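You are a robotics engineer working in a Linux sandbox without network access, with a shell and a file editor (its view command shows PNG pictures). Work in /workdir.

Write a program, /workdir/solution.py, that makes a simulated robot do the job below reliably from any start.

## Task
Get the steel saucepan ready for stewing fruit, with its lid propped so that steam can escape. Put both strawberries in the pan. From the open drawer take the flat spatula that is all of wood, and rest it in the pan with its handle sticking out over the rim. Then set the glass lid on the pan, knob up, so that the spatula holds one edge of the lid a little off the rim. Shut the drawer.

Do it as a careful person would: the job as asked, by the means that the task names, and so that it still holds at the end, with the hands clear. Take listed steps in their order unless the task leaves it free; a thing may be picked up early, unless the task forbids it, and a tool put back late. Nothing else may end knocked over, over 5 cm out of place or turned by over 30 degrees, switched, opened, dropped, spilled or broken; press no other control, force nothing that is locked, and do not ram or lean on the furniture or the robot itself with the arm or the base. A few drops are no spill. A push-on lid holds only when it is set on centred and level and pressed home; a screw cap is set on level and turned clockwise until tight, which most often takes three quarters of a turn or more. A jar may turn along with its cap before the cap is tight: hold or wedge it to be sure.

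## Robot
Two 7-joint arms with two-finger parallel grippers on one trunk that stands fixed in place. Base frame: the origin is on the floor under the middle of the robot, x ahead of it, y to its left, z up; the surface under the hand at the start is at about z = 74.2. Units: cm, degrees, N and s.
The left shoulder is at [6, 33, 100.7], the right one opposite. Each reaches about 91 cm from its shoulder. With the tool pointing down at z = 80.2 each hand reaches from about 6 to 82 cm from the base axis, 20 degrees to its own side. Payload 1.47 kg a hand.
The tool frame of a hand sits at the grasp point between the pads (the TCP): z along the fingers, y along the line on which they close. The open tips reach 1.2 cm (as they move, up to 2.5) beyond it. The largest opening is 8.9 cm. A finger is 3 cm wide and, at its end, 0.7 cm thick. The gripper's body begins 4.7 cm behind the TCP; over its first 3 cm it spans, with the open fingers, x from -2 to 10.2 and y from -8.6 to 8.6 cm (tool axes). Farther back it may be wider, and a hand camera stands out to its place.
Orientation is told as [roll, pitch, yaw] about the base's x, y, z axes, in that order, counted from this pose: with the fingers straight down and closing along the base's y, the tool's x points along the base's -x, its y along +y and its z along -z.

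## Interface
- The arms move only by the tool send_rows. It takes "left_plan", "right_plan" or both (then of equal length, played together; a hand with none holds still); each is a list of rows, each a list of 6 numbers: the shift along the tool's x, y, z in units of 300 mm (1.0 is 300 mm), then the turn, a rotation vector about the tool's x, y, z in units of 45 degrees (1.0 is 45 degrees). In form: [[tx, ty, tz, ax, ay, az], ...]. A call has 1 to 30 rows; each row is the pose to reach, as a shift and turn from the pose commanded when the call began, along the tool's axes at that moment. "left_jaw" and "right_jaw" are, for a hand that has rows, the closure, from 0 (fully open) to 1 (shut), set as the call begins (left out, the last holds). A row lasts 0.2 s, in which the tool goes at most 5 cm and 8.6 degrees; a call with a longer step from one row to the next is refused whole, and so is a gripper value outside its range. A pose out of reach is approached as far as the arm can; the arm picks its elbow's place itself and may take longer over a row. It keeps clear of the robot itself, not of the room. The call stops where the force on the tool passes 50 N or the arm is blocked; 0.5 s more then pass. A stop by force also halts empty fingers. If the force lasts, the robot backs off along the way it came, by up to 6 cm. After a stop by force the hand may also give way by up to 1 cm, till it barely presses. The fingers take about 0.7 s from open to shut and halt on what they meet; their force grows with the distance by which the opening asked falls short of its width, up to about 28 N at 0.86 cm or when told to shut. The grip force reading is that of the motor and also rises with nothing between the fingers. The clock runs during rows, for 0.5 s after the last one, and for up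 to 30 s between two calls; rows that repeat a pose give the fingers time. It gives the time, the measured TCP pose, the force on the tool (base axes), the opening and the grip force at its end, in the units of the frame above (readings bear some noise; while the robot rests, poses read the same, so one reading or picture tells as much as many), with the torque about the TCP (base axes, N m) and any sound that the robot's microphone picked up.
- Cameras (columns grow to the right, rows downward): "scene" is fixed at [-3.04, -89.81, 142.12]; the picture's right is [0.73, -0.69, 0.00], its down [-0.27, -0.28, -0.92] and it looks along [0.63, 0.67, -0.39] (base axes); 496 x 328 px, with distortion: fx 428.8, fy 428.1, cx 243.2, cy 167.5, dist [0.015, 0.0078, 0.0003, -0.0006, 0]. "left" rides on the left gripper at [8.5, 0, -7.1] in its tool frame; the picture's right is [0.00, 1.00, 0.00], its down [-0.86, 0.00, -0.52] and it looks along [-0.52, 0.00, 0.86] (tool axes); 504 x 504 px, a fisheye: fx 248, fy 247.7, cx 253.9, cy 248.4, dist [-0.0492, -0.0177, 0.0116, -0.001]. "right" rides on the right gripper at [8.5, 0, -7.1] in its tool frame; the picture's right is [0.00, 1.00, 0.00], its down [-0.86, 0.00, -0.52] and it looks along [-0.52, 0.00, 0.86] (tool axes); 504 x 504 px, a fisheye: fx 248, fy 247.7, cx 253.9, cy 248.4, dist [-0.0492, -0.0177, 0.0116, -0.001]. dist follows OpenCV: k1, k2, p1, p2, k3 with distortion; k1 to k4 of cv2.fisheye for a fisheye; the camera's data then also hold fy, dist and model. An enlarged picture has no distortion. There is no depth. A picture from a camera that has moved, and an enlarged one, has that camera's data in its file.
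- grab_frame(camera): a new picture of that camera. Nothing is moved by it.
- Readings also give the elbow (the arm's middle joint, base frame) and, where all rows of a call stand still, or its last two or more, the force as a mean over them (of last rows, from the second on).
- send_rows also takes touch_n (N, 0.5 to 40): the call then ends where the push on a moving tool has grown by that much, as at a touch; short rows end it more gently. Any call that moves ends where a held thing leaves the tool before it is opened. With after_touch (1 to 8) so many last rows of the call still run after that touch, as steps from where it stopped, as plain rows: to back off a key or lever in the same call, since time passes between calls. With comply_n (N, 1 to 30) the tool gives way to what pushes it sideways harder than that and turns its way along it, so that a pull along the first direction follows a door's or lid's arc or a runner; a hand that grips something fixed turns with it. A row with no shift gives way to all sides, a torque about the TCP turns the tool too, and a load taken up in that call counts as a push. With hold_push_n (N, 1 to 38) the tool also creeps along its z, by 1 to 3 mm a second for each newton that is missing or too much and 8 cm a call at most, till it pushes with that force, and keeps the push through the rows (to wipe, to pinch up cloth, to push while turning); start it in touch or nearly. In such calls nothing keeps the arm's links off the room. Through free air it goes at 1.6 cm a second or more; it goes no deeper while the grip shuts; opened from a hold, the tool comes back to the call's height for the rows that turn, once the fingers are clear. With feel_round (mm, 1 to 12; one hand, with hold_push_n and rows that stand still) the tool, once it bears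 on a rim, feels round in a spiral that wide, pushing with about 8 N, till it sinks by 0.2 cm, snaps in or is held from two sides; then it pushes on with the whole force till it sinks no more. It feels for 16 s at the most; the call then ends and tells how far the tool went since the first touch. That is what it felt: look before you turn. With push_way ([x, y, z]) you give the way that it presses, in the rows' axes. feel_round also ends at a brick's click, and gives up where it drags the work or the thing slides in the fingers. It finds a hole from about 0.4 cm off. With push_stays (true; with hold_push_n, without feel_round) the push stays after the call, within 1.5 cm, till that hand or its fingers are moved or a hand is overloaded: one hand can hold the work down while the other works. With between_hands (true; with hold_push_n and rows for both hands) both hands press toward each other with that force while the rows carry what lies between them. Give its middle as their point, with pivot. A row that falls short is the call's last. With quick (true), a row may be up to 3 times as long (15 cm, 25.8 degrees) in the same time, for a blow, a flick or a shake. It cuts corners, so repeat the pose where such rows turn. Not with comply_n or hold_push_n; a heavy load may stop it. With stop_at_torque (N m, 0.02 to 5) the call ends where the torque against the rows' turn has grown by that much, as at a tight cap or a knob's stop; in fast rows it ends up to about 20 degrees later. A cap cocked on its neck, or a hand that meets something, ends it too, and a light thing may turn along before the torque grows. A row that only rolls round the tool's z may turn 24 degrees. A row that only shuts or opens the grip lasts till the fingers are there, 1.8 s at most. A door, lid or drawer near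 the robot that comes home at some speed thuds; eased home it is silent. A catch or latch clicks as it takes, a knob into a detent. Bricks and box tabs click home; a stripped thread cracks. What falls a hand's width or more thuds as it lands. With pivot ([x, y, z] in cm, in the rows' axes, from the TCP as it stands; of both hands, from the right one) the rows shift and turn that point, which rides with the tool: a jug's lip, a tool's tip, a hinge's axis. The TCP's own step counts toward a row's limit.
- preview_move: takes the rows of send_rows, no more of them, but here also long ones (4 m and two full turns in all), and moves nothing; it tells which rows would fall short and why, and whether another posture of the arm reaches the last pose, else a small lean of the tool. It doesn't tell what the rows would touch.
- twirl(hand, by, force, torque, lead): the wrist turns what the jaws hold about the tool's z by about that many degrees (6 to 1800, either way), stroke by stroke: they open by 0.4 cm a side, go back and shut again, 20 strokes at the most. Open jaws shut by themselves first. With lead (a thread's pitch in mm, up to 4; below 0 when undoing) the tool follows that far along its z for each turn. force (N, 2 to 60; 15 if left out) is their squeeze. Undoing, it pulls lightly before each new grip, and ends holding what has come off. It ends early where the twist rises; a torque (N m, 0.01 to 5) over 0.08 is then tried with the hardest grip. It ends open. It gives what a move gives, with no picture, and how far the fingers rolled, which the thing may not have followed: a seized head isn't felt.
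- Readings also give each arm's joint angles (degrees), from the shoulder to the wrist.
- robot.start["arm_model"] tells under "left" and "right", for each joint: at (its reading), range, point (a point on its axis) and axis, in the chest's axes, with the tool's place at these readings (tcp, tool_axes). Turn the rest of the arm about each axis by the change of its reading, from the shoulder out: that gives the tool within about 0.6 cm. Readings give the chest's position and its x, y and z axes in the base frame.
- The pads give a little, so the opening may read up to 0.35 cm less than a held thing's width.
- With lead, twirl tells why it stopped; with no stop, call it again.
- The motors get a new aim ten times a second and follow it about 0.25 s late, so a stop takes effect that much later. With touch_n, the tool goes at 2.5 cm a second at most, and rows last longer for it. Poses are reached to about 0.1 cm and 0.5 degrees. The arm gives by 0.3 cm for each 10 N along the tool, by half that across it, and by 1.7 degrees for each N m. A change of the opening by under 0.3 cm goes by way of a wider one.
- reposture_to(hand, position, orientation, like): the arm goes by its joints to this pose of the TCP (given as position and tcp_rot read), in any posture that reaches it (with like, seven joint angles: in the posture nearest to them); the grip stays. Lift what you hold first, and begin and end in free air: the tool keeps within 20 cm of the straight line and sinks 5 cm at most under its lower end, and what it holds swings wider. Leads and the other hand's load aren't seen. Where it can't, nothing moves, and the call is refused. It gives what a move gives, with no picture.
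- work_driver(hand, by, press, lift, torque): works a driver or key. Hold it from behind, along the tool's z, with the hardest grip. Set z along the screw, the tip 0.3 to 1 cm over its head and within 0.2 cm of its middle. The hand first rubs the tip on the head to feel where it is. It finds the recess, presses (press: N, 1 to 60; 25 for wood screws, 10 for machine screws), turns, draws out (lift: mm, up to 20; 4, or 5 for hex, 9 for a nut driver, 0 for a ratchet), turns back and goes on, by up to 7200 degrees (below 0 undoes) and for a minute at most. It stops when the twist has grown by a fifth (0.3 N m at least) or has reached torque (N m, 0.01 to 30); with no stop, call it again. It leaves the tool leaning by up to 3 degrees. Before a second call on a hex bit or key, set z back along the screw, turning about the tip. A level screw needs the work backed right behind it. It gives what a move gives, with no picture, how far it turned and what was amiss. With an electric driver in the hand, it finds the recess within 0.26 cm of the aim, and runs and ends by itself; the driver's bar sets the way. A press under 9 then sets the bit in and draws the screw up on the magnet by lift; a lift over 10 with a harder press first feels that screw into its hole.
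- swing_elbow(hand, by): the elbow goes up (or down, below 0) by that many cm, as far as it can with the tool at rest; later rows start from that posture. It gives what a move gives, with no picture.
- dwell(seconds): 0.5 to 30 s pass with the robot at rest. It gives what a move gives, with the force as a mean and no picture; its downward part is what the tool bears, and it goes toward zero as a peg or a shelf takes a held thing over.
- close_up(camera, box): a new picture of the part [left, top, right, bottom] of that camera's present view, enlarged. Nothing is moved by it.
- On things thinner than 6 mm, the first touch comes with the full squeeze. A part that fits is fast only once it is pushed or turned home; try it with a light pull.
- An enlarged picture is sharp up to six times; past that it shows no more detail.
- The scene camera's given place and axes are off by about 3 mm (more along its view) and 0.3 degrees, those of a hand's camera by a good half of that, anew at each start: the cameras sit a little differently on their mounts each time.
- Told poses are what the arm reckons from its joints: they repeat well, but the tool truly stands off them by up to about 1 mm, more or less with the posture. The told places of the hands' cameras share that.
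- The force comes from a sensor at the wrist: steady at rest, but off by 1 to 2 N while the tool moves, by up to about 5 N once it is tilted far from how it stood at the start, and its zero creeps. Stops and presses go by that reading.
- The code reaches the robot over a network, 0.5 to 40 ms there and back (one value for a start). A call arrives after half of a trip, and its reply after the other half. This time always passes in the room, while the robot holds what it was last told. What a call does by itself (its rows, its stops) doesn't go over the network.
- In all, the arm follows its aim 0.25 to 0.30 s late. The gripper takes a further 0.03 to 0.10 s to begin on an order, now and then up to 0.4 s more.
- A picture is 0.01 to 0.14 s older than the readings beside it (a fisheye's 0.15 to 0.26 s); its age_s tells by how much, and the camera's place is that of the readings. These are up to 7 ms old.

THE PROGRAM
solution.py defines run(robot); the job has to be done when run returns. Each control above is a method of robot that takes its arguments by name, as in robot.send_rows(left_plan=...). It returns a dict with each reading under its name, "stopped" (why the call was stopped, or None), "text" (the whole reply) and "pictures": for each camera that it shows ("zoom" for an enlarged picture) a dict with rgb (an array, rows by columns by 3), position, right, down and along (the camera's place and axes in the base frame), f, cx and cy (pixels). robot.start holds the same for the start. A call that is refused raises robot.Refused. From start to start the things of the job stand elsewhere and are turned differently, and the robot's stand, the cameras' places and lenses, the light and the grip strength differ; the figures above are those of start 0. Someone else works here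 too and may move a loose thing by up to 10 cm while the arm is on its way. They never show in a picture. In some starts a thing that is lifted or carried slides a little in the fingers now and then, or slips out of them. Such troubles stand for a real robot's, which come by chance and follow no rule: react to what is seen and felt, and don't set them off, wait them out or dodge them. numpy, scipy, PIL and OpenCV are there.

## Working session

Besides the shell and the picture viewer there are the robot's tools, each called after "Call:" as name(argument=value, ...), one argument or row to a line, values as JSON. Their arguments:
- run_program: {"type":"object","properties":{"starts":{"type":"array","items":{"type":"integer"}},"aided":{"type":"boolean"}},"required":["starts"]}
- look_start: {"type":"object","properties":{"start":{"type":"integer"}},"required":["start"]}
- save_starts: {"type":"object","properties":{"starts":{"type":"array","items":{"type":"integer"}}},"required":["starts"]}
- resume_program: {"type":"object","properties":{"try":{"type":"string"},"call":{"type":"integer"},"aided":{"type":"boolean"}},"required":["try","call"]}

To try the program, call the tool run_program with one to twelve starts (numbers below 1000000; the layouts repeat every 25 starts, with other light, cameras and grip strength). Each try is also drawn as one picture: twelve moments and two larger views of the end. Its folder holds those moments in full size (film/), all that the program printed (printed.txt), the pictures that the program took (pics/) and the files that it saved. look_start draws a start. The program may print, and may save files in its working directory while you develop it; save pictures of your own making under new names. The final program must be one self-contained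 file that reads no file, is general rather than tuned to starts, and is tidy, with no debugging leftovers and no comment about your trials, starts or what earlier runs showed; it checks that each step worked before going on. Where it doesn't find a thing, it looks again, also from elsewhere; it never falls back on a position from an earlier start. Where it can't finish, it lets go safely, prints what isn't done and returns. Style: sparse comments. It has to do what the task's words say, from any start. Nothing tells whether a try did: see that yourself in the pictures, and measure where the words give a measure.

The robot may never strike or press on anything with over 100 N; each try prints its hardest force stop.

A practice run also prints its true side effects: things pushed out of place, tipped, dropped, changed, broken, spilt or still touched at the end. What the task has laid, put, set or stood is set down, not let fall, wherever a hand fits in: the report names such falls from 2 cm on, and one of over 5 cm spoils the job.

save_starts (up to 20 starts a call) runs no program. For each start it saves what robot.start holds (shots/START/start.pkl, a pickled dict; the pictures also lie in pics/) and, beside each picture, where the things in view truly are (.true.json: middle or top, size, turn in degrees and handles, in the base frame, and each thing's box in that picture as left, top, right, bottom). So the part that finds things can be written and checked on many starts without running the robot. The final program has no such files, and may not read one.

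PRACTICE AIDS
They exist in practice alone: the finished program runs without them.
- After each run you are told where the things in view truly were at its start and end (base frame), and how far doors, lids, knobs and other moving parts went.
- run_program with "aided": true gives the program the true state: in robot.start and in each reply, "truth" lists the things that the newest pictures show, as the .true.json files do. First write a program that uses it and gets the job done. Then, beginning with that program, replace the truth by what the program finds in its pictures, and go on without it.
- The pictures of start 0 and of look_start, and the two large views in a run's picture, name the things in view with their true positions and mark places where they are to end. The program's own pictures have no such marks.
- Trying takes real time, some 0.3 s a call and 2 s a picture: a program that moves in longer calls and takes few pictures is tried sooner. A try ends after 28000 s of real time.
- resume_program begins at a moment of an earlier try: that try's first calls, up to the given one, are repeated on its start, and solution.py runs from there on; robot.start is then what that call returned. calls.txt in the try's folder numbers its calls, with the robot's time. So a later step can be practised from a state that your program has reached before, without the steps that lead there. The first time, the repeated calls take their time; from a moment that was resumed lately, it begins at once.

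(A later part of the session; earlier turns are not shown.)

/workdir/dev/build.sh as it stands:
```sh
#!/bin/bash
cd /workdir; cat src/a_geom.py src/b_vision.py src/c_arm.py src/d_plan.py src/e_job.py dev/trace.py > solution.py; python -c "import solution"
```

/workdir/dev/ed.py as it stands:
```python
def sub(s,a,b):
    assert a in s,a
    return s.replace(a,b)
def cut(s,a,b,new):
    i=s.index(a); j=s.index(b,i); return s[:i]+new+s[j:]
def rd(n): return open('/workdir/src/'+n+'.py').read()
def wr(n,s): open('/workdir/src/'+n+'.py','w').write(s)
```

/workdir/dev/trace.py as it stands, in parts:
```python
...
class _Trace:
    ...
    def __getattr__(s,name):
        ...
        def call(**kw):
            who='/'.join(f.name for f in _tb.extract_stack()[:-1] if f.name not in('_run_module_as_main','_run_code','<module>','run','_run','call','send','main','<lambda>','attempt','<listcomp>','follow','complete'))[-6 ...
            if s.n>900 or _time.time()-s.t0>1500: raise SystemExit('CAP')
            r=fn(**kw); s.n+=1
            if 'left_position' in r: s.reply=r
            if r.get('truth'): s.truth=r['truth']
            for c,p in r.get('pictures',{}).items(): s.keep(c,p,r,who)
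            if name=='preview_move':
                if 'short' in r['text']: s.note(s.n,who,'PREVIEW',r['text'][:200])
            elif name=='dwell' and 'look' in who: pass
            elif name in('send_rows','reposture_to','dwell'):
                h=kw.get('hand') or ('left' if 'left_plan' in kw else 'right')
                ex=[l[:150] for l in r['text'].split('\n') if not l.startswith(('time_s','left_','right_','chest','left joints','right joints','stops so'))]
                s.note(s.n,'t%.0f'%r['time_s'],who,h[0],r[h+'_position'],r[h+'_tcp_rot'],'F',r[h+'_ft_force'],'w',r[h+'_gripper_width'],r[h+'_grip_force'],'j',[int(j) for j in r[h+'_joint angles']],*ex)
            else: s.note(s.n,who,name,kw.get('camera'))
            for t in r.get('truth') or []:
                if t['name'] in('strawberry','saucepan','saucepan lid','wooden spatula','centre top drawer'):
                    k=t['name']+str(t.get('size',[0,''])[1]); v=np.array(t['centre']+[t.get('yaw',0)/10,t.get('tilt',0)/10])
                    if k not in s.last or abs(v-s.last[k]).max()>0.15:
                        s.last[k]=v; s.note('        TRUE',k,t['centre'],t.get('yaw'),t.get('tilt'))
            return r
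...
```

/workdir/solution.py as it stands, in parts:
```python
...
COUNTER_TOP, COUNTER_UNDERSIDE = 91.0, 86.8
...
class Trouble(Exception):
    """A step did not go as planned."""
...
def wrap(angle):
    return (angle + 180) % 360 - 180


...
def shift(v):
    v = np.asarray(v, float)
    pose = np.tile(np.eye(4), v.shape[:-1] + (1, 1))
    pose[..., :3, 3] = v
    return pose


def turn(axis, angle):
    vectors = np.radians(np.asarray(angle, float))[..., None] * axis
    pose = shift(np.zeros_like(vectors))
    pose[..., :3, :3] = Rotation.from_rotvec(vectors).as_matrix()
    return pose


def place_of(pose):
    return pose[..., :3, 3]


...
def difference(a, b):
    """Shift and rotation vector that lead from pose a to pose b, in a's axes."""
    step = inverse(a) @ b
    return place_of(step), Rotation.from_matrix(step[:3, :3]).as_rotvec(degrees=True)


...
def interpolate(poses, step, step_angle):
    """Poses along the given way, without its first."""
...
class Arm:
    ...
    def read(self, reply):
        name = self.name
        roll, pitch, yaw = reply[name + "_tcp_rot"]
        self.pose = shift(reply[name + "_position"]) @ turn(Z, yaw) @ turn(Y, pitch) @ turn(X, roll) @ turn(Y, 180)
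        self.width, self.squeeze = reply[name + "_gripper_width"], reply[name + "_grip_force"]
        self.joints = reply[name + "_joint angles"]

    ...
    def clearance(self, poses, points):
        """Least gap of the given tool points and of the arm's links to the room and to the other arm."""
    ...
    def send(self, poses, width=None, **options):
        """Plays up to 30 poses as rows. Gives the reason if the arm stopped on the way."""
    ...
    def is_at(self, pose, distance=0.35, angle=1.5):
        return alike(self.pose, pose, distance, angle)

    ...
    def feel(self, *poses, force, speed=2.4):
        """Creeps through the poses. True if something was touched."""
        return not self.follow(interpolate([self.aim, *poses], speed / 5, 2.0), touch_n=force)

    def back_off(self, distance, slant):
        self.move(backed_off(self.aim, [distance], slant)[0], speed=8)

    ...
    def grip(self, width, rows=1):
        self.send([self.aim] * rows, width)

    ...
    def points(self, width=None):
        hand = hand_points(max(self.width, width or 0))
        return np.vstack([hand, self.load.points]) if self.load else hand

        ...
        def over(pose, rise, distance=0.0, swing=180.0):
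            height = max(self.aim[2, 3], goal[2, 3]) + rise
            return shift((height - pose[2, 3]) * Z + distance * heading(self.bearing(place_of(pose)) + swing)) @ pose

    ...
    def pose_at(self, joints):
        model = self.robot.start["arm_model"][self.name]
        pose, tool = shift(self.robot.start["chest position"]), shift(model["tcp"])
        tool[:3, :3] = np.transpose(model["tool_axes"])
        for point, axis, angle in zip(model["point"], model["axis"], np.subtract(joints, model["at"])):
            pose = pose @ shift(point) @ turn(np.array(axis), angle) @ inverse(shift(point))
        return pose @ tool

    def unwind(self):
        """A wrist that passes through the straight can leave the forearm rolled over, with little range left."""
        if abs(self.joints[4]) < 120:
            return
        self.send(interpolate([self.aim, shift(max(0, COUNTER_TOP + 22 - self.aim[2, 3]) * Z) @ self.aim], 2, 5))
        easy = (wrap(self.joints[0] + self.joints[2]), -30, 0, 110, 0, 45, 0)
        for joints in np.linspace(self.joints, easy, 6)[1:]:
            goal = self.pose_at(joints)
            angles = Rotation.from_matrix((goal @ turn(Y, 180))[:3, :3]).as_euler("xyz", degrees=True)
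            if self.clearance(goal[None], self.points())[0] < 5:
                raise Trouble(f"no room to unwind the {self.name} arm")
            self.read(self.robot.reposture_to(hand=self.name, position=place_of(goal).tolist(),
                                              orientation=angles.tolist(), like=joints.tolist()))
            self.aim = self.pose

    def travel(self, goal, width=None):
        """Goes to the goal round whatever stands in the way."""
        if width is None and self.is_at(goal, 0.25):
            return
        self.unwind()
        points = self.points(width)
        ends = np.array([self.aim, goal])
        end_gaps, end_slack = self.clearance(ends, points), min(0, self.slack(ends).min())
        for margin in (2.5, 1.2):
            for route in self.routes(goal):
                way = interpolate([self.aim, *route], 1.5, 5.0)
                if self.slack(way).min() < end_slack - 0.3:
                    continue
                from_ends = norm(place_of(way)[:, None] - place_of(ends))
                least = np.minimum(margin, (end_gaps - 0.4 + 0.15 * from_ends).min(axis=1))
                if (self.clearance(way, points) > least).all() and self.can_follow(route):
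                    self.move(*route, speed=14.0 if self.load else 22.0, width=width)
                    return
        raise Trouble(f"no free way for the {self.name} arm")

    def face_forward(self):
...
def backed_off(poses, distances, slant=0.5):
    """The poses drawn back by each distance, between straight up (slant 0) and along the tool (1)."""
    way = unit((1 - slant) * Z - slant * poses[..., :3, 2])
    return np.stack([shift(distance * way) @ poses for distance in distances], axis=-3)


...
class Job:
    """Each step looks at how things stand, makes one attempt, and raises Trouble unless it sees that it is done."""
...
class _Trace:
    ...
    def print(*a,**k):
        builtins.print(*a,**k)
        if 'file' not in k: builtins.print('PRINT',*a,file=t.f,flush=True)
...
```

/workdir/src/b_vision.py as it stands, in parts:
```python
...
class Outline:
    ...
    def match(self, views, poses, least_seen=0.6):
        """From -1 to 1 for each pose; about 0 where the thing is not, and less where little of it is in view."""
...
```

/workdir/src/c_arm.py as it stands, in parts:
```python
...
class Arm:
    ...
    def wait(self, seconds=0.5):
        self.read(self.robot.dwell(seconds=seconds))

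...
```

```bash
cd /workdir; python - <<'E'
exec(open('/workdir/dev/ed.py').read())
s=rd('c_arm')
s=cut(s,"    def unwind(self):","    def travel(self",'''    def reposture(self, pose, joints):
        angles = Rotation.from_matrix((pose @ turn(Y, 180))[:3, :3]).as_euler("xyz", degrees=True)
        self.read(self.robot.reposture_to(hand=self.name, position=place_of(pose).tolist(),
                                          orientation=angles.tolist(), like=list(map(float, joints))))
        self.aim = pose if self.is_at(pose) else self.pose

    def square_forearm(self):
        """A wrist that passes through the straight with the forearm rolled aside leaves it rolled right over."""
        swing, lift, roll, elbow, forearm, wrist, twist = self.joints
        if abs(wrist) < 22 and 15 < abs(forearm) < 90:
            with suppress(self.robot.Refused):
                self.reposture(self.aim, (swing + roll, lift, 0, elbow, 0, wrist, twist + forearm))

    def unwind(self):
        """Brings back a forearm that is rolled over, which takes room."""
        if abs(self.joints[4]) < 90 or self.joints[5] > 0:
            return
        self.send(interpolate([self.aim, shift(max(0, COUNTER_TOP + 22 - self.aim[2, 3]) * Z) @ self.aim], 2, 5))
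        easy = (wrap(self.joints[0] + self.joints[2]), -30, 0, 110, 0, 45, 0)
        for joints in np.linspace(self.joints, easy, 6)[1:]:
            if self.clearance(self.pose_at(joints)[None], self.points())[0] < 4:
                raise Trouble(f"no room to unwind the {self.name} arm")
            self.reposture(self.pose_at(joints), joints)

''')
s=sub(s,'''width=width)
                    return
''','''width=width)
                    self.square_forearm()
                    return
''')
wr('c_arm',s)
E
dev/build.sh; cat >> solution.py <<'E'
def _run(robot):
    j=Job(robot); a=j.right; p=a.pose
    print(a.joints)
    a.square_forearm(); print(a.joints, np.round(difference(p,a.pose),1))
    a.feel(backed_off(a.aim,[-6.8],0.65)[0],force=3); print(a.joints)
    a.back_off(3,0); print(a.joints)
    a.back_off(10,0); print(a.joints)
E
```

```text
(no output)
```

Call:
resume_program(
  try="026_start30",
  call=151,
)

```text
start 30: the program ran to its end; ended at 231 s after 4 calls; force stops 0; side effects: none; picture: runs/034_start30/film.png
truly, at the start (base frame, cm): strawberry middle [71.9, 45.9, 92.6], turned -41.0 degrees; saucepan middle [66.0, 9.0, 95.9], turned -174.0 degrees; strawberry middle [67.5, 22.5, 92.3], turned -179.0 degrees; wooden spatula middle [51.3, -22.9, 74.8], turned 9.0 degrees; centre top drawer middle [45.7, 4.3, 76.5], slid to 30.0 (shut 0.0, open 46.0); saucepan lid middle [63.5, -44.0, 93.9], turned -129.0 degrees
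truly, at the end (base frame, cm): saucepan middle [66.0, 9.0, 95.9], turned -174.0 degrees; strawberry middle [76.0, 9.5, 92.8], turned 172.0 degrees; wooden spatula middle [71.1, 5.8, 99.0], turned 50.0 degrees; centre top drawer middle [45.7, 4.3, 76.5], slid to 29.99 (shut 0.0, open 46.0); saucepan lid middle [63.5, -44.0, 93.9], turned -129.0 degrees; slice of bread middle [93.4, -37.1, 92.3]; side plate middle [93.5, -37.0, 92.0], turned -90.0 degrees; turner middle [49.0, 35.0, 75.2], turned 0.0 degrees; cereal bowl middle [92.0, 33.4, 94.4], turned -90.0 degrees; whisk middle [49.0, 25.0, 76.9], turned 0.0 degrees; toaster cancel button middle [97.5, -60.0, 94.8], slid to -0.0 (shut 0.0, open 0.2); toaster browning dial middle [97.1, -66.0, 94.8], turned to 100.0 degrees (shut 0.0, open 250.0)
truly, parts that move: centre top drawer slides from 0 (shut) to 460 (open) mm: 300 at the start, 299.9 to 300 on the way, 299.9 at the end; portable cooktop heat dial turns from 210 (shut) to 0 (open) degrees: 210 at the start, 210 to 210 on the way, 210 at the end; blender speed dial turns from 0 (shut) to 120 (open) degrees: 0 at the start, 0 to 0 on the way, 0 at the end; left top drawer slides from 0 (shut) to 460 (open) mm: 0 at the start, 0 to 0 on the way, 0 at the end; dial turns from 0 (shut) to 355 (open) degrees: 0 at the start, 0 to 0 on the way, 0 at the end; toaster browning dial turns from 0 (shut) to 250 (open) degrees: 100 at the start, 100 to 100 on the way, 100 at the end; toaster cancel button slides from 0 (shut) to 2 (open) mm: -0 at the start, -0 to -0 on the way, -0 at the end
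[15.3, -12.1, -32.3, 141.0, -45.3, -0.5, 36.4]
[-13.7, -11.5, 4.4, 144.4, 7.6, -3.0, -6.3] [[-0.   0.  -0. ]
 [-0.2  0.1  0.1]]
[-11.8, 2.6, 1.8, 140.4, 2.8, -13.0, -2.5]
[-12.4, -1.4, 2.3, 139.0, 2.7, -7.6, -2.5]
[-13.5, -10.5, 2.9, 130.6, 1.5, 9.9, -1.2]
```

Call:
resume_program(
  try="026_start31",
  call=226,
)

```text
start 31: the program ran to its end; ended at 304 s after 4 calls; force stops 0; side effects: strawberry broken; picture: runs/035_start31/film.png
truly, at the start (base frame, cm): strawberry middle [68.9, 22.0, 92.6], turned 124.0 degrees; saucepan middle [69.6, 0.0, 95.9], turned 161.0 degrees; strawberry middle [80.8, 47.6, 92.3], turned 109.0 degrees; wooden spatula middle [49.0, -32.0, 74.8], turned 0.0 degrees; centre top drawer middle [45.7, -5.7, 76.5], slid to 30.0 (shut 0.0, open 46.0); saucepan lid middle [65.6, -37.8, 93.9], turned -118.0 degrees
truly, at the end (base frame, cm): saucepan middle [69.6, 0.0, 95.9], turned 161.0 degrees; strawberry middle [78.0, -2.7, 92.8], turned -159.0 degrees; wooden spatula middle [56.7, -62.9, 91.6], turned -31.0 degrees; centre top drawer middle [45.7, -5.7, 76.5], slid to 29.99 (shut 0.0, open 46.0); saucepan lid middle [65.6, -37.8, 93.9], turned -118.0 degrees; cereal bowl middle [92.0, 30.5, 94.4], turned -90.0 degrees; turner middle [49.0, 25.0, 75.2], turned 0.0 degrees; whisk middle [49.0, 15.0, 76.9], turned 0.0 degrees; blender speed dial middle [105.7, 27.0, 99.5], turned to 0.0 degrees (shut 0.0, open 120.0)
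truly, parts that move: centre top drawer slides from 0 (shut) to 460 (open) mm: 300 at the start, 299.9 to 300 on the way, 299.9 at the end; blender speed dial turns from 0 (shut) to 120 (open) degrees: 0 at the start, 0 to 0 on the way, 0 at the end; middle drawer slides from 0 (shut) to 460 (open) mm: 0 at the start, 0 to 0 on the way, 0 at the end
[-4.3, -20.4, -32.4, 148.7, -44.2, 5.8, 33.0]
[-30.1, -18.6, 0.4, 151.7, 6.5, 2.5, -6.3] [[ 0.  -0.1 -0. ]
 [ 0.3 -0.1 -0.1]]
[-10.2, -3.8, -19.1, 148.8, 7.1, -9.9, -7.3]
[-24.4, -8.2, -5.6, 147.5, 4.3, -3.9, -4.8]
[-33.1, -18.2, 2.5, 138.6, 5.1, 15.1, -4.9]
```

```bash
cd /workdir; dev/build.sh
```

```text
(no output)
```

Call:
run_program(
  starts=[34,35,38,39,40,41,42,43,44,46,56,58],
  aided=true,
)

```text
start 34: the program ran to its end; ended at 360 s after 249 calls; force stops 0; side effects: none; picture: runs/036_start34/film.png
truly, at the start (base frame, cm): strawberry middle [65.6, 11.5, 92.6], turned -71.0 degrees; saucepan middle [82.0, -0.9, 95.9], turned 86.0 degrees; strawberry middle [72.0, 34.7, 92.3], turned -158.0 degrees; wooden spatula middle [59.0, -22.0, 74.8], turned 0.0 degrees; centre top drawer middle [55.7, 4.3, 76.5], slid to 30.0 (shut 0.0, open 46.0); saucepan lid middle [78.5, -35.3, 93.9], turned 151.0 degrees
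truly, at the end (base frame, cm): strawberry middle [82.3, -8.6, 92.6], turned -142.0 degrees; saucepan middle [82.0, -0.9, 95.9], turned 86.0 degrees; strawberry middle [87.3, -9.9, 92.8], turned 178.0 degrees; wooden spatula middle [78.3, -13.4, 99.1], turned 51.0 degrees; centre top drawer middle [85.7, 4.3, 76.5], slid to -0.0 (shut 0.0, open 46.0); saucepan lid middle [81.6, -9.5, 103.5], turned 170.0 degrees
truly, parts that move: centre top drawer slides from 0 (shut) to 460 (open) mm: 300 at the start, -0 to 300 on the way, -0 at the end; portable cooktop heat dial turns from 210 (shut) to 0 (open) degrees: 210 at the start, 210 to 210 on the way, 210 at the end; kitchen scale tare button slides from 0 (shut) to 2 (open) mm: -0 at the start, -0 to -0 on the way, -0 at the end; pepper mill head turns from 0 (shut) to 360 (open) degrees: 0 at the start, 0 to 0 on the way, 0 at the end; wide top drawer slides from 0 (shut) to 460 (open) mm: 0 at the start, 0 to 0 on the way, 0 at the end; toaster cancel button slides from 0 (shut) to 2 (open) mm: -0 at the start, -0 to -0 on the way, -0 at the end; toaster browning dial turns from 0 (shut) to 250 (open) degrees: 100 at the start, 100 to 100 on the way, 100 at the end
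Done.

start 35: the program ran to its end; ended at 285 s after 204 calls; force stops 0; side effects: none; picture: runs/036_start35/film.png
truly, at the start (base frame, cm): strawberry middle [69.6, 55.7, 92.6], turned 134.0 degrees; saucepan middle [67.5, 10.4, 95.9], turned -107.0 degrees; strawberry middle [59.6, 54.3, 92.3], turned -85.0 degrees; wooden spatula middle [49.0, -22.0, 74.8], turned 0.0 degrees; centre top drawer middle [45.7, 4.3, 76.5], slid to 30.0 (shut 0.0, open 46.0); saucepan lid middle [69.6, -29.2, 93.9], turned -73.0 degrees
truly, at the end (base frame, cm): strawberry middle [72.9, 15.2, 92.6], turned 116.0 degrees; saucepan middle [67.5, 10.4, 95.9], turned -107.0 degrees; strawberry middle [69.2, 18.8, 92.8], turned -180.0 degrees; wooden spatula middle [66.1, 15.0, 99.0], turned 40.0 degrees; centre top drawer middle [75.7, 4.3, 76.5], slid to -0.0 (shut 0.0, open 46.0); saucepan lid middle [70.1, 18.6, 103.4], turned -38.0 degrees
truly, parts that move: centre top drawer slides from 0 (shut) to 460 (open) mm: 300 at the start, -0 to 300 on the way, -0 at the end; kitchen scale tare button slides from 0 (shut) to 2 (open) mm: -0 at the start, -0 to -0 on the way, -0 at the end; left top drawer slides from 0 (shut) to 460 (open) mm: 0 at the start, 0 to 0 on the way, 0 at the end; portable cooktop heat dial turns from 210 (shut) to 0 (open) degrees: 210 at the start, 210 to 210 on the way, 210 at the end; blender speed dial turns from 0 (shut) to 120 (open) degrees: 0 at the start, 0 to 0 on the way, 0 at the end; middle drawer slides from 0 (shut) to 460 (open) mm: 0 at the start, 0 to 0 on the way, 0 at the end; wide top drawer slides from 0 (shut) to 460 (open) mm: 0 at the start, 0 to 0 on the way, 0 at the end; toaster cancel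 button slides from 0 (shut) to 2 (open) mm: -0 at the start, -0 to -0 on the way, -0 at the end
Done.

start 38: the program ran to its end; ended at 442 s after 312 calls; force stops 0; side effects: none; picture: runs/036_start38/film.png
truly, at the start (base frame, cm): strawberry middle [88.3, 9.3, 92.6], turned 127.0 degrees; saucepan middle [75.0, -12.6, 95.9], turned -165.0 degrees; strawberry middle [60.3, 43.9, 92.3], turned -82.0 degrees; wooden spatula middle [49.9, -30.3, 74.8], turned 5.0 degrees; centre top drawer middle [50.7, -0.7, 76.5], slid to 30.0 (shut 0.0, open 46.0); saucepan lid middle [68.0, -44.1, 93.9], turned -156.0 degrees
truly, at the end (base frame, cm): saucepan middle [75.0, -12.6, 95.9], turned -165.0 degrees; strawberry middle [89.1, -11.5, 92.8], turned 177.0 degrees; wooden spatula middle [79.1, -13.7, 99.0], turned 40.0 degrees; centre top drawer middle [80.7, -0.7, 76.5], slid to -0.0 (shut 0.0, open 46.0); saucepan lid middle [83.0, -10.7, 103.5], turned -130.0 degrees
truly, parts that move: centre top drawer slides from 0 (shut) to 460 (open) mm: 300 at the start, -0 to 300 on the way, -0 at the end; kitchen scale tare button slides from 0 (shut) to 2 (open) mm: -0 at the start, -0 to -0 on the way, -0 at the end; left top drawer slides from 0 (shut) to 460 (open) mm: 0 at the start, 0 to 0 on the way, 0 at the end; portable cooktop heat dial turns from 210 (shut) to 0 (open) degrees: 210 at the start, 210 to 210 on the way, 210 at the end; pepper mill head turns from 0 (shut) to 360 (open) degrees: 0 at the start, 0 to 0 on the way, 0 at the end; blender speed dial turns from 0 (shut) to 120 (open) degrees: 0 at the start, 0 to 0 on the way, 0 at the end; toaster cancel button slides from 0 (shut) to 2 (open) mm: -0 at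 the start, -0 to -0 on the way, -0 at the end; toaster browning dial turns from 0 (shut) to 250 (open) degrees: 100 at the start, 100 to 100 on the way, 100 at the end
Done.

start 39: the program ran to its end; ended at 348 s after 256 calls; force stops 0; side effects: strawberry broken; picture: runs/036_start39/film.png
truly, at the start (base frame, cm): strawberry middle [78.3, 39.8, 92.6], turned -47.0 degrees; saucepan middle [72.5, -13.9, 95.9], turned -32.0 degrees; strawberry middle [76.3, 48.1, 92.3], turned -18.0 degrees; wooden spatula middle [50.6, -26.2, 74.8], turned -178.0 degrees; centre top drawer middle [50.7, -0.7, 76.5], slid to 30.0 (shut 0.0, open 46.0); saucepan lid middle [69.2, -52.7, 93.9], turned 3.0 degrees
truly, at the end (base frame, cm): strawberry middle [64.2, -13.0, 92.8], turned -106.0 degrees; saucepan middle [72.5, -13.9, 95.9], turned -32.0 degrees; strawberry middle [66.6, -10.4, 92.8], turned -54.0 degrees; wooden spatula middle [70.6, -10.3, 98.9], turned 169.0 degrees; centre top drawer middle [80.7, -0.7, 76.5], slid to -0.0 (shut 0.0, open 46.0); saucepan lid middle [65.1, -9.6, 103.3], turned 42.0 degrees
truly, parts that move: centre top drawer slides from 0 (shut) to 460 (open) mm: 300 at the start, -0 to 300 on the way, -0 at the end; kitchen scale tare button slides from 0 (shut) to 2 (open) mm: -0 at the start, -0 to -0 on the way, -0 at the end; left top drawer slides from 0 (shut) to 460 (open) mm: 0 at the start, 0 to 0 on the way, 0 at the end; blender speed dial turns from 0 (shut) to 120 (open) degrees: 0 at the start, 0 to 0 on the way, 0 at the end; portable cooktop heat dial turns from 210 (shut) to 0 (open) degrees: 210 at the start, 210 to 210 on the way, 210 at the end; dial turns from 0 (shut) to 355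 (open) degrees: 0 at the start, 0 to 0 on the way, 0 at the end; wide top drawer slides from 0 (shut) to 460 (open) mm: 0 at the start, 0 to 0 on the way, 0 at the end; middle drawer slides from 0 (shut) to 460 (open) mm: 0 at the start, 0 to 0 on the way, 0 at the end
rest_spatula: the right hand lost what it held
Done.

start 40: the program ran to its end; ended at 326 s after 232 calls; force stops 0; side effects: none; picture: runs/036_start40/film.png
truly, at the start (base frame, cm): strawberry middle [64.4, 59.8, 92.6], turned -118.0 degrees; saucepan middle [67.7, 21.1, 95.9], turned -79.0 degrees; strawberry middle [78.3, 47.3, 92.3], turned -152.0 degrees; wooden spatula middle [44.8, -21.3, 74.8], turned -174.0 degrees; centre top drawer middle [45.7, 9.3, 76.5], slid to 30.0 (shut 0.0, open 46.0); saucepan lid middle [68.5, -22.3, 93.9], turned -154.0 degrees
truly, at the end (base frame, cm): strawberry middle [64.7, 29.6, 93.1], turned 169.0 degrees; saucepan middle [67.7, 21.1, 95.9], turned -79.0 degrees; strawberry middle [69.0, 27.8, 92.8], turned 141.0 degrees; wooden spatula middle [62.7, 25.5, 99.0], turned 49.0 degrees; centre top drawer middle [75.7, 9.3, 76.5], slid to -0.0 (shut 0.0, open 46.0); saucepan lid middle [66.1, 29.3, 103.5], turned -118.0 degrees
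truly, parts that move: centre top drawer slides from 0 (shut) to 460 (open) mm: 300 at the start, -0 to 300 on the way, -0 at the end; kitchen scale tare button slides from 0 (shut) to 2 (open) mm: -0 at the start, -0 to -0 on the way, -0 at the end; left top drawer slides from 0 (shut) to 460 (open) mm: 0 at the start, 0 to 0 on the way, 0 at the end; blender speed dial turns from 0 (shut) to 120 (open) degrees: 0 at the start, 0 to 0 on the way, 0 at the end; portable cooktop heat dial turns from 210 (shut) to 0 (open) degrees: 210 at the start, 210 to 210 on the way, 210 at the end; dial turns from 0 (shut) to 355 (open) degrees: 0 at the start, 0 to 0 on the way, 0 at the end; wide top drawer slides from 0 (shut) to 460 (open) mm: 0 at the start, 0 to 0 on the way, 0 at the end; toaster cancel button slides from 0 (shut) to 2 (open) mm: -0 at the start, -0 to -0 on the way, -0 at the end
Done.

start 41: the program ran to its end; ended at 310 s after 209 calls; force stops 0; side effects: none; picture: runs/036_start41/film.png
truly, at the start (base frame, cm): strawberry middle [70.9, 15.8, 92.6], turned 86.0 degrees; saucepan middle [80.8, -8.3, 95.9], turned -97.0 degrees; strawberry middle [74.2, 36.3, 92.3], turned 87.0 degrees; wooden spatula middle [59.8, -30.7, 74.8], turned -5.0 degrees; centre top drawer middle [50.7, -0.7, 76.5], slid to 30.0 (shut 0.0, open 46.0); saucepan lid middle [67.8, -47.8, 93.9], turned 95.0 degrees
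truly, at the end (base frame, cm): strawberry middle [82.5, 2.2, 92.8], turned 136.0 degrees; saucepan middle [80.8, -8.3, 95.9], turned -97.0 degrees; strawberry middle [81.0, -1.9, 92.7], turned 140.0 degrees; wooden spatula middle [76.7, 0.2, 99.0], turned -1.0 degrees; centre top drawer middle [80.7, -0.7, 76.5], slid to -0.0 (shut 0.0, open 46.0); saucepan lid middle [82.2, 0.1, 103.3], turned 132.0 degrees
truly, parts that move: centre top drawer slides from 0 (shut) to 460 (open) mm: 300 at the start, -0 to 300 on the way, -0 at the end; portable cooktop heat dial turns from 210 (shut) to 0 (open) degrees: 210 at the start, 210 to 210 on the way, 210 at the end; kitchen scale tare button slides from 0 (shut) to 2 (open) mm: -0 at the start, -0 to -0 on the way, -0 at the end; blender speed dial turns from 0 (shut) to 120 (open) degrees: 0 at the start, 0 to 0 on the way, 0 at the end; toaster cancel button slides from 0 (shut) to 2 (open) mm: -0 at the start, -0 to -0 on the way, -0 at the end; toaster browning dial turns from 0 (shut) to 250 (open) degrees: 100 at the start, 100 to 100 on the way, 100 at the end
Done.

start 42: the program ran to its end; ended at 257 s after 188 calls; force stops 0; side effects: none; picture: runs/036_start42/film.png
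truly, at the start (base frame, cm): strawberry middle [56.4, 12.3, 92.6], turned -171.0 degrees; saucepan middle [68.7, -10.7, 95.9], turned 23.0 degrees; strawberry middle [64.9, 43.0, 92.3], turned 34.0 degrees; wooden spatula middle [47.3, -24.1, 74.8], turned -10.0 degrees; centre top drawer middle [45.7, 4.3, 76.5], slid to 30.0 (shut 0.0, open 46.0); saucepan lid middle [70.5, -51.5, 93.9], turned 106.0 degrees; slotted spoon middle [49.0, 7.0, 75.4], turned 0.0 degrees; tongs middle [49.6, -2.5, 75.7], turned 0.0 degrees
truly, at the end (base frame, cm): strawberry middle [63.0, -15.8, 92.6], turned 148.0 degrees; saucepan middle [68.7, -10.7, 95.9], turned 23.0 degrees; strawberry middle [59.7, -12.9, 92.8], turned -32.0 degrees; wooden spatula middle [57.3, -17.6, 99.0], turned 41.0 degrees; centre top drawer middle [75.7, 4.3, 76.5], slid to -0.0 (shut 0.0, open 46.0); saucepan lid middle [60.8, -14.1, 103.5], turned 141.0 degrees
truly, parts that move: centre top drawer slides from 0 (shut) to 460 (open) mm: 300 at the start, -0 to 300 on the way, -0 at the end; portable cooktop heat dial turns from 210 (shut) to 0 (open) degrees: 210 at the start, 210 to 210 on the way, 210 at the end; kitchen scale tare button slides from 0 (shut) to 2 (open) mm: -0 at the start, -0 to -0 on the way, -0 at the end; blender speed dial turns from 0 (shut) to 120 (open) degrees: 0 at the start, 0 to 0 on the way, 0 at the end; toaster browning dial turns from 0 (shut) to 250 (open) degrees: 100 at the start, 100 to 100 on the way, 100 at the end; toaster lever slides from 0 (shut) to 76 (open) mm: -0 at the start, -0 to -0 on the way, -0 at the end; wide top drawer slides from 0 (shut) to 460 (open) mm: 0 at the start, 0 to 0 on the way, 0 at the end
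Done.

start 43: the program ran to its end; ended at 302 s after 222 calls; force stops 0; side effects: none; picture: runs/036_start43/film.png
truly, at the start (base frame, cm): strawberry middle [63.1, 18.0, 92.6], turned -86.0 degrees; saucepan middle [66.0, -9.4, 95.9], turned 63.0 degrees; strawberry middle [83.6, 49.5, 92.3], turned -124.0 degrees; wooden spatula middle [43.0, -13.4, 74.8], turned -11.0 degrees; centre top drawer middle [45.7, 14.3, 76.5], slid to 30.0 (shut 0.0, open 46.0); saucepan lid middle [74.3, -52.6, 93.9], turned -145.0 degrees
truly, at the end (base frame, cm): strawberry middle [64.3, -22.0, 92.6], turned -86.0 degrees; saucepan middle [66.0, -9.4, 95.9], turned 63.0 degrees; strawberry middle [63.6, -18.4, 92.8], turned 142.0 degrees; wooden spatula middle [57.3, -18.3, 99.0], turned 19.0 degrees; centre top drawer middle [75.7, 14.3, 76.5], slid to -0.0 (shut 0.0, open 46.0); saucepan lid middle [62.3, -16.6, 103.4], turned -111.0 degrees
truly, parts that move: centre top drawer slides from 0 (shut) to 460 (open) mm: 300 at the start, -0 to 300 on the way, -0 at the end; portable cooktop heat dial turns from 210 (shut) to 0 (open) degrees: 210 at the start, 210 to 210 on the way, 210 at the end; toaster cancel button slides from 0 (shut) to 2 (open) mm: -0 at the start, -0 to -0 on the way, -0 at the end; kitchen scale tare button slides from 0 (shut) to 2 (open) mm: -0 at the start, -0 to -0 on the way, -0 at the end; blender speed dial turns from 0 (shut) to 120 (open) degrees: 0 at the start, 0 to 0 on the way, 0 at the end; dial turns from 0 (shut) to 355 (open) degrees: 0 at the start, 0 to 0 on the way, 0 at the end; toaster browning dial turns from 0 (shut) to 250 (open) degrees: 100 at the start, 100 to 100 on the way,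 100 at the end; wide top drawer slides from 0 (shut) to 460 (open) mm: 0 at the start, 0 to 0 on the way, 0 at the end
Done.

start 44: the program ran to its end; ended at 301 s after 227 calls; force stops 0; side effects: none; picture: runs/036_start44/film.png
truly, at the start (base frame, cm): strawberry middle [55.5, 39.5, 92.6], turned 104.0 degrees; saucepan middle [70.4, 2.8, 95.9], turned -88.0 degrees; strawberry middle [74.7, 45.8, 92.3], turned -65.0 degrees; wooden spatula middle [49.0, -12.0, 74.8], turned 0.0 degrees; centre top drawer middle [45.7, 14.3, 76.5], slid to 30.0 (shut 0.0, open 46.0); saucepan lid middle [67.3, -29.5, 93.9], turned 36.0 degrees
truly, at the end (base frame, cm): strawberry middle [69.6, 10.9, 93.1], turned 151.0 degrees; saucepan middle [70.4, 2.8, 95.9], turned -88.0 degrees; strawberry middle [72.7, 9.0, 92.8], turned -62.0 degrees; wooden spatula middle [66.2, 7.7, 99.0], turned 39.0 degrees; centre top drawer middle [75.7, 14.3, 76.5], slid to -0.0 (shut 0.0, open 46.0); saucepan lid middle [70.1, 11.1, 103.5], turned 67.0 degrees
truly, parts that move: centre top drawer slides from 0 (shut) to 460 (open) mm: 300 at the start, -0 to 300 on the way, -0 at the end; kitchen scale tare button slides from 0 (shut) to 2 (open) mm: -0 at the start, -0 to -0 on the way, -0 at the end; portable cooktop heat dial turns from 210 (shut) to 0 (open) degrees: 210 at the start, 210 to 210 on the way, 210 at the end; blender speed dial turns from 0 (shut) to 120 (open) degrees: 0 at the start, 0 to 0 on the way, 0 at the end; dial turns from 0 (shut) to 355 (open) degrees: 0 at the start, 0 to 0 on the way, 0 at the end; wide top drawer slides from 0 (shut) to 460 (open) mm: 0 at the start, 0 to 0 on the way, 0 at the end; toaster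 browning dial turns from 0 (shut) to 250 (open) degrees: 100 at the start, 100 to 100 on the way, 100 at the end; toaster cancel button slides from 0 (shut) to 2 (open) mm: -0 at the start, -0 to -0 on the way, -0 at the end
Done.

start 46: the program ran to its end; ended at 413 s after 302 calls; force stops 0; side effects: none; picture: runs/036_start46/film.png
truly, at the start (base frame, cm): strawberry middle [85.6, 41.3, 92.6], turned -162.0 degrees; saucepan middle [71.4, -13.0, 95.9], turned 175.0 degrees; strawberry middle [82.5, 17.3, 92.3], turned -50.0 degrees; wooden spatula middle [50.0, -37.3, 74.8], turned 4.0 degrees; centre top drawer middle [50.7, -10.7, 76.5], slid to 30.0 (shut 0.0, open 46.0); saucepan lid middle [69.1, -43.8, 93.9], turned 130.0 degrees
truly, at the end (base frame, cm): strawberry middle [85.4, -15.1, 92.9], turned 171.0 degrees; saucepan middle [71.4, -13.0, 95.9], turned 175.0 degrees; strawberry middle [81.2, -12.7, 92.8], turned 18.0 degrees; wooden spatula middle [76.0, -17.4, 99.1], turned 50.0 degrees; centre top drawer middle [80.7, -10.7, 76.5], slid to -0.0 (shut 0.0, open 46.0); saucepan lid middle [79.7, -13.7, 103.5], turned 153.0 degrees
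truly, parts that move: centre top drawer slides from 0 (shut) to 460 (open) mm: 300 at the start, -0 to 300 on the way, -0 at the end; kitchen scale tare button slides from 0 (shut) to 2 (open) mm: -0 at the start, -0 to -0 on the way, -0 at the end; blender speed dial turns from 0 (shut) to 120 (open) degrees: 0 at the start, 0 to 0 on the way, 0 at the end; dial turns from 0 (shut) to 355 (open) degrees: 0 at the start, 0 to 0 on the way, 0 at the end; portable cooktop heat dial turns from 210 (shut) to 0 (open) degrees: 210 at the start, 210 to 210 on the way, 210 at the end; middle drawer slides from 0 (shut) to 460 (open) mm: 0 at the start, 0 to 0 on the way, 0 at the end; left top drawer slides from 0 (shut) to 460 (open) mm: 0 at the start, 0 to 0 on the way, 0 at the end; pepper mill head turns from 0 (shut) to 360 (open) degrees: 0 at the start, 0 to 0 on the way, 0 at the end
Done.

start 56: the program ran to its end; ended at 355 s after 255 calls; force stops 0; side effects: none; picture: runs/036_start56/film.png
truly, at the start (base frame, cm): strawberry middle [68.9, 22.0, 92.6], turned 124.0 degrees; saucepan middle [69.6, -0.1, 95.9], turned 161.0 degrees; strawberry middle [80.9, 47.6, 92.3], turned 109.0 degrees; wooden spatula middle [49.0, -32.0, 74.8], turned 0.0 degrees; centre top drawer middle [45.7, -5.7, 76.5], slid to 30.0 (shut 0.0, open 46.0); saucepan lid middle [65.6, -37.8, 93.9], turned -118.0 degrees
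truly, at the end (base frame, cm): strawberry middle [79.9, -5.4, 93.4], turned 126.0 degrees; saucepan middle [69.6, -0.1, 95.9], turned 161.0 degrees; wooden spatula middle [72.5, -3.8, 99.0], turned 9.0 degrees; centre top drawer middle [75.7, -5.7, 76.5], slid to -0.0 (shut 0.0, open 46.0); saucepan lid middle [77.1, -2.9, 103.4], turned -90.0 degrees
truly, parts that move: centre top drawer slides from 0 (shut) to 460 (open) mm: 300 at the start, -0 to 300 on the way, -0 at the end; kitchen scale tare button slides from 0 (shut) to 2 (open) mm: -0 at the start, -0 to -0 on the way, -0 at the end; blender speed dial turns from 0 (shut) to 120 (open) degrees: 0 at the start, 0 to 0 on the way, 0 at the end; portable cooktop heat dial turns from 210 (shut) to 0 (open) degrees: 210 at the start, 210 to 210 on the way, 210 at the end; dial turns from 0 (shut) to 355 (open) degrees: 0 at the start, 0 to 0 on the way, 0 at the end; left top drawer slides from 0 (shut) to 460 (open) mm: 0 at the start, 0 to 0 on the way, 0 at the end; middle drawer slides from 0 (shut) to 460 (open) mm: 0 at the start, 0 to 0 on the way, 0 at the end
Done.

start 58: the program ran to its end; ended at 287 s after 205 calls; force stops 0; side effects: none; picture: runs/036_start58/film.png
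truly, at the start (base frame, cm): strawberry middle [57.9, 61.2, 92.6], turned -14.0 degrees; saucepan middle [65.6, 10.5, 95.9], turned -113.0 degrees; strawberry middle [51.3, 45.0, 92.3], turned -168.0 degrees; wooden spatula middle [40.8, -17.9, 74.8], turned 7.0 degrees; centre top drawer middle [40.7, 9.3, 76.5], slid to 30.0 (shut 0.0, open 46.0); saucepan lid middle [59.9, -27.6, 93.9], turned 150.0 degrees
truly, at the end (base frame, cm): strawberry middle [70.6, 16.1, 93.0], turned -41.0 degrees; saucepan middle [65.6, 10.5, 95.9], turned -113.0 degrees; wooden spatula middle [65.0, 14.8, 99.0], turned 41.0 degrees; centre top drawer middle [70.7, 9.3, 76.5], slid to -0.0 (shut 0.0, open 46.0); saucepan lid middle [68.7, 18.6, 103.4], turned -176.0 degrees
truly, parts that move: centre top drawer slides from 0 (shut) to 460 (open) mm: 300 at the start, -0 to 300 on the way, -0 at the end; kitchen scale tare button slides from 0 (shut) to 2 (open) mm: -0 at the start, -0 to -0 on the way, -0 at the end; portable cooktop heat dial turns from 210 (shut) to 0 (open) degrees: 210 at the start, 210 to 210 on the way, 210 at the end; blender speed dial turns from 0 (shut) to 120 (open) degrees: 0 at the start, 0 to 0 on the way, 0 at the end; middle drawer slides from 0 (shut) to 460 (open) mm: 0 at the start, 0 to 0 on the way, 0 at the end; left top drawer slides from 0 (shut) to 460 (open) mm: 0 at the start, 0 to 0 on the way, 0 at the end; wide top drawer slides from 0 (shut) to 460 (open) mm: 0 at the start, 0 to 0 on the way, 0 at the end; toaster cancel button slides from 0 (shut) to 2 (open) mm: -0 at the start, -0 to -0 on the way, -0 at the end
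Done.
```

```bash
cd /workdir; cat > dev/pin.py <<'E'
import re,sys
d='runs/'+sys.argv[1]
T={int(l.split()[0]):float(l.split()[1]) for l in open(d+'/calls.txt')}
o=[]
for l in open(d+'/trace.txt'):
    m=re.match(r'(\d+) t\d+ (\S+) ([lr]) .* w (\S+) (\S+) j',l)
    if m and ('pinch/grip' in m[2] or 'berry' in m[2] and float(m[5])>1 or 'berry_down/let_go' in m[2]): n=int(m[1]); o.append('%d %s %s %.1fs w%s f%s'%(n,m[2].split('/')[-2][:5],m[3],T[n]-T[n-1],m[4],m[5])+('\n' if 'let_go' in m[2] else ''))
print(' | '.join(o))
E
python dev/pin.py 036_start39
```

```text
34 pinch l 1.0s w4.31 f0.0 | 35 pinch l 1.3s w4.19 f0.0 | 36 pinch l 1.3s w4.12 f0.0 | 37 pinch l 1.2s w4.0 f0.0 | 38 pinch l 1.3s w3.84 f0.1 | 39 pinch l 1.2s w3.75 f0.0 | 40 pinch l 1.3s w3.69 f0.0 | 41 pinch l 1.2s w3.56 f0.1 | 42 pinch l 1.3s w3.44 f0.0 | 43 pinch l 1.2s w3.35 f0.9 | 46 pinch l 1.5s w3.19 f4.9 | 49 back_ l 1.1s w3.19 f4.2 | 51 trave l 6.2s w3.16 f4.5 | 54 set_b l 4.6s w3.16 f4.4 | 55 set_b l 2.0s w3.16 f4.4 | 56 let_g l 1.4s w4.0 f0.1
 | 73 pinch l 1.8s w4.31 f0.0 | 74 pinch l 1.2s w4.19 f0.0 | 75 pinch l 1.3s w4.09 f0.1 | 76 pinch l 1.3s w4.0 f0.0 | 77 pinch l 1.2s w3.84 f0.0 | 78 pinch l 1.3s w3.75 f0.0 | 79 pinch l 1.2s w3.63 f0.0 | 80 pinch l 1.3s w3.56 f0.0 | 81 pinch l 1.2s w3.47 f0.1 | 82 pinch l 1.3s w3.35 f0.0 | 83 pinch l 1.2s w3.29 f0.4 | 86 pinch l 1.5s w3.19 f0.1 | 87 grip r 1.0s w0.47 f0.2 | 90 pinch l 0.7s w3.25 f0.1 | 91 pinch l 1.7s w3.07 f0.3 | 92 grip r 1.0s w0.47 f0.1 | 93 pinch l 1.9s w2.94 f0.5 | 94 grip r 1.0s w0.47 f0.0 | 97 pinch l 1.5s w2.79 f6.7 | 100 back_ l 1.3s w2.79 f6.8 | 102 trave l 5.7s w2.79 f6.4 | 105 set_b l 4.4s w2.79 f6.7 | 106 set_b l 1.7s w2.79 f7.3 | 107 let_g l 1.5s w3.63 f0.2
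```

```bash
cd /workdir; for r in runs/036*; do python dev/pin.py $(basename $r) | tr '|' '\n' | grep pinch | awk -v r=$(basename $r) '{f=substr($6,2)+0; if(f>2.2) s=s" ["p" > "$4" "$5" "$6"]"; p=$4" "$5" "$6} END{print r,s}'; done; python - <<'E'
t=open('/workdir/dev/trace.py').read()
t=t.replace("h=kw.get('hand') or ('left' if 'left_plan' in kw else 'right')","h=s.h=kw.get('hand') or ('left' if 'left_plan' in kw else 'right' if 'right_plan' in kw else s.h)").replace("s.n=0\n","s.n=0; s.h='right'\n")
open('/workdir/dev/trace.py','w').write(t)
E
dev/build.sh; cat >> solution.py <<'E'
def _run(robot):
    j=Job(robot); a=j.left
    def g(w):
        t=robot.reply['time_s']; a.grip(w); o='ask %.2f %.1fs: %s %s'%(w,robot.reply['time_s']-t,a.width,a.squeeze)
        for _ in range(2): a.wait(); o+=' | %s %s'%(a.width,a.squeeze)
        print(o)
    print(a.width,a.squeeze)
    for _ in range(3): a.wait(); print(a.width,a.squeeze)
    g(a.width-0.39)
E
```

```text
036_start34  [1.4s w3.31 f0.3 > 0.8s w3.15 f3.8] [1.4s w3.31 f0.3 > 1.0s w3.2 f3.9] [1.4s w3.31 f0.2 > 1.1s w3.2 f4.8]
036_start35  [1.5s w3.24 f1.2 > 1.0s w3.13 f6.1] [1.3s w3.4 f0.2 > 1.5s w3.24 f4.2]
036_start38  [1.4s w3.31 f0.6 > 1.5s w3.15 f6.3] [1.4s w3.27 f0.7 > 1.6s w3.15 f7.1] [1.4s w3.19 f0.1 > 1.6s w3.04 f6.4] [1.5s w3.15 f1.0 > 1.6s w3.0 f6.7]
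036_start39  [1.2s w3.35 f0.9 > 1.5s w3.19 f4.9] [1.9s w2.94 f0.5 > 1.5s w2.79 f6.7]
036_start40  [1.5s w3.24 f1.6 > 0.7s w3.13 f6.3] [1.3s w3.28 f1.4 > 0.9s w3.17 f5.8]
036_start41  [1.2s w3.36 f1.3 > 0.9s w3.21 f5.0] [1.3s w3.32 f0.5 > 1.7s w3.16 f6.9]
036_start42  [1.5s w3.28 f1.4 > 1.4s w3.16 f6.6] [1.5s w3.28 f0.3 > 0.9s w3.11 f7.1]
036_start43  [1.2s w3.47 f2.1 > 1.4s w3.15 f6.1] [1.2s w3.29 f0.6 > 1.4s w3.13 f4.8]
036_start44  [1.3s w3.25 f1.1 > 1.4s w3.13 f5.3] [1.3s w3.32 f0.3 > 0.9s w3.2 f6.1]
036_start46  [0.9s w3.28 f2.2 > 0.9s w3.2 f7.0] [0.7s w3.37 f0.4 > 0.9s w3.2 f4.8] [0.8s w3.17 f0.5 > 1.0s w3.04 f5.7] [1.3s w3.2 f0.6 > 1.0s w3.08 f5.7]
036_start56  [1.2s w3.33 f0.5 > 0.9s w3.17 f5.2] [1.2s w3.33 f0.6 > 1.0s w3.17 f5.1] [1.3s w3.33 f0.3 > 0.9s w3.17 f5.0]
036_start58  [2.2s w3.27 f1.3 > 1.0s w3.15 f6.4] [1.3s w3.31 f0.5 > 1.0s w3.15 f5.8]
```

Call:
resume_program(
  try="036_start39",
  call=83,
  aided=true,
)

```text
start 39: the program ran to its end; ended at 120 s after 6 calls; force stops 0; side effects: strawberry is still touched; picture: runs/037_start39/film.png
truly, at the start (base frame, cm): strawberry middle [78.3, 39.8, 92.6], turned -47.0 degrees; saucepan middle [72.5, -13.9, 95.9], turned -32.0 degrees; strawberry middle [76.3, 48.1, 92.3], turned -18.0 degrees; wooden spatula middle [50.6, -26.2, 74.8], turned -178.0 degrees; centre top drawer middle [50.7, -0.7, 76.5], slid to 30.0 (shut 0.0, open 46.0); saucepan lid middle [69.2, -52.7, 93.9], turned 3.0 degrees
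truly, at the end (base frame, cm): saucepan middle [72.5, -13.9, 95.9], turned -32.0 degrees; strawberry middle [66.6, -10.4, 92.8], turned -54.0 degrees; wooden spatula middle [50.6, -26.2, 74.8], turned -178.0 degrees; centre top drawer middle [50.7, -0.7, 76.5], slid to 30.0 (shut 0.0, open 46.0); saucepan lid middle [69.2, -52.7, 93.9], turned 3.0 degrees; cereal bowl middle [97.0, 26.3, 94.4], turned -90.0 degrees; kitchen scale middle [102.0, 58.0, 91.9], turned -90.0 degrees; turner middle [54.0, 30.0, 75.2], turned 0.0 degrees; blender speed dial middle [110.7, 32.0, 99.5], turned to 0.0 degrees (shut 0.0, open 120.0); whisk middle [54.0, 20.0, 76.9], turned 0.0 degrees; left top drawer middle [80.4, 78.2, 76.6], slid to 0.0 (shut 0.0, open 46.0); kitchen timer middle [120.0, 48.0, 92.7], turned -90.0 degrees; dial middle [120.0, 48.0, 95.8], turned to 0.0 degrees (shut 0.0, open 355.0); blender middle [120.0, 32.0, 98.5], turned -90.0 degrees
truly, parts that move: centre top drawer slides from 0 (shut) to 460 (open) mm: 300 at the start, 300 to 300 on the way, 300 at the end; left top drawer slides from 0 (shut) to 460 (open) mm: 0 at the start, 0 to 0 on the way, 0 at the end; blender speed dial turns from 0 (shut) to 120 (open) degrees: 0 at the start, 0 to 0 on the way, 0 at the end; dial turns from 0 (shut) to 355 (open) degrees: 0 at the start, 0 to 0 on the way, 0 at the end; portable cooktop heat dial turns from 210 (shut) to 0 (open) degrees: 210 at the start, 210 to 210 on the way, 210 at the end
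3.29 0.5
3.29 0.2
3.29 0.3
3.29 0.5
ask 2.90 1.5s: 3.13 6.9 | 3.13 6.4 | 3.13 6.7
```

```bash
cd /workdir; awk '/^[0-9]/{n=$1} n>=60&&n<=100' runs/036_start39/trace.txt | grep 'TRUE\|SEE\|feel\|^8[36] \|^9[0137] ' | cut -c1-170
```

```text
    SEE pan [65.5, -9.5, 91.0] | 0.61 0.51
    SEE berries (([66.9, -10.7, 92.6] 128.0) ([78.3, 39.5, 92.6] 125.8)) | 7.70 7.76
    SEE berries (([78.6, 39.6, 92.6] 133.2)) | 9.48
    SEE berries (([78.5, 39.6, 92.6] 134.5)) | 10.03
70 t98 put_berries_in/move_berry/take_berry/feel l [78.32, 39.83, 94.05] [0.1, 19.9, 147.5] F [-0.1, 0.1, 0.1] w 5.61 0.0 j [-8, 43, 0, 64, 15, 58, -48]
    SEE berries (([78.7, 39.5, 92.6] 141.2)) | 9.07
        TRUE strawberry3.4 [78.4, 39.9, 92.6] -45.0 1
83 t113 put_berries_in/move_berry/take_berry/pinch/grip l [78.34, 39.79, 94.0] [0.1, 19.8, 147.5] F [0.1, 0.2, -0.2] w 3.29 0.4 j [-8, 43, 0, 64, 15, 58, -48]
86 t117 put_berries_in/move_berry/take_berry/pinch/grip l [78.33, 39.79, 94.01] [0.1, 19.8, 147.5] F [-0.1, 0.2, -0.1] w 3.19 0.1 j [-8, 43, 0, 64, 15, 58, -48] stopped i
90 t121 put_berries_in/move_berry/take_berry/pinch/grip l [78.34, 39.79, 94.01] [0.1, 19.8, 147.5] F [0.1, 0.3, -0.2] w 3.25 0.1 j [-8, 43, 0, 64, 15, 58, -48]
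91 t122 put_berries_in/move_berry/take_berry/pinch/grip l [78.33, 39.78, 94.02] [0.1, 19.8, 147.5] F [0.1, 0.2, -0.1] w 3.07 0.3 j [-8, 43, 0, 64, 15, 58, -48] stopped in
93 t125 put_berries_in/move_berry/take_berry/pinch/grip l [78.33, 39.77, 94.03] [0.1, 19.8, 147.5] F [0.1, 0.3, -0.1] w 2.94 0.5 j [-8, 43, 0, 64, 15, 58, -48] stopped in
97 t130 put_berries_in/move_berry/take_berry/pinch/grip l [78.33, 39.77, 94.04] [0.1, 19.8, 147.5] F [0.1, 0.1, -0.1] w 2.79 6.7 j [-8, 43, 0, 64, 15, 58, -48]
        TRUE strawberry3.4 [77.4, 40.6, 96.4] -45.0 0
```

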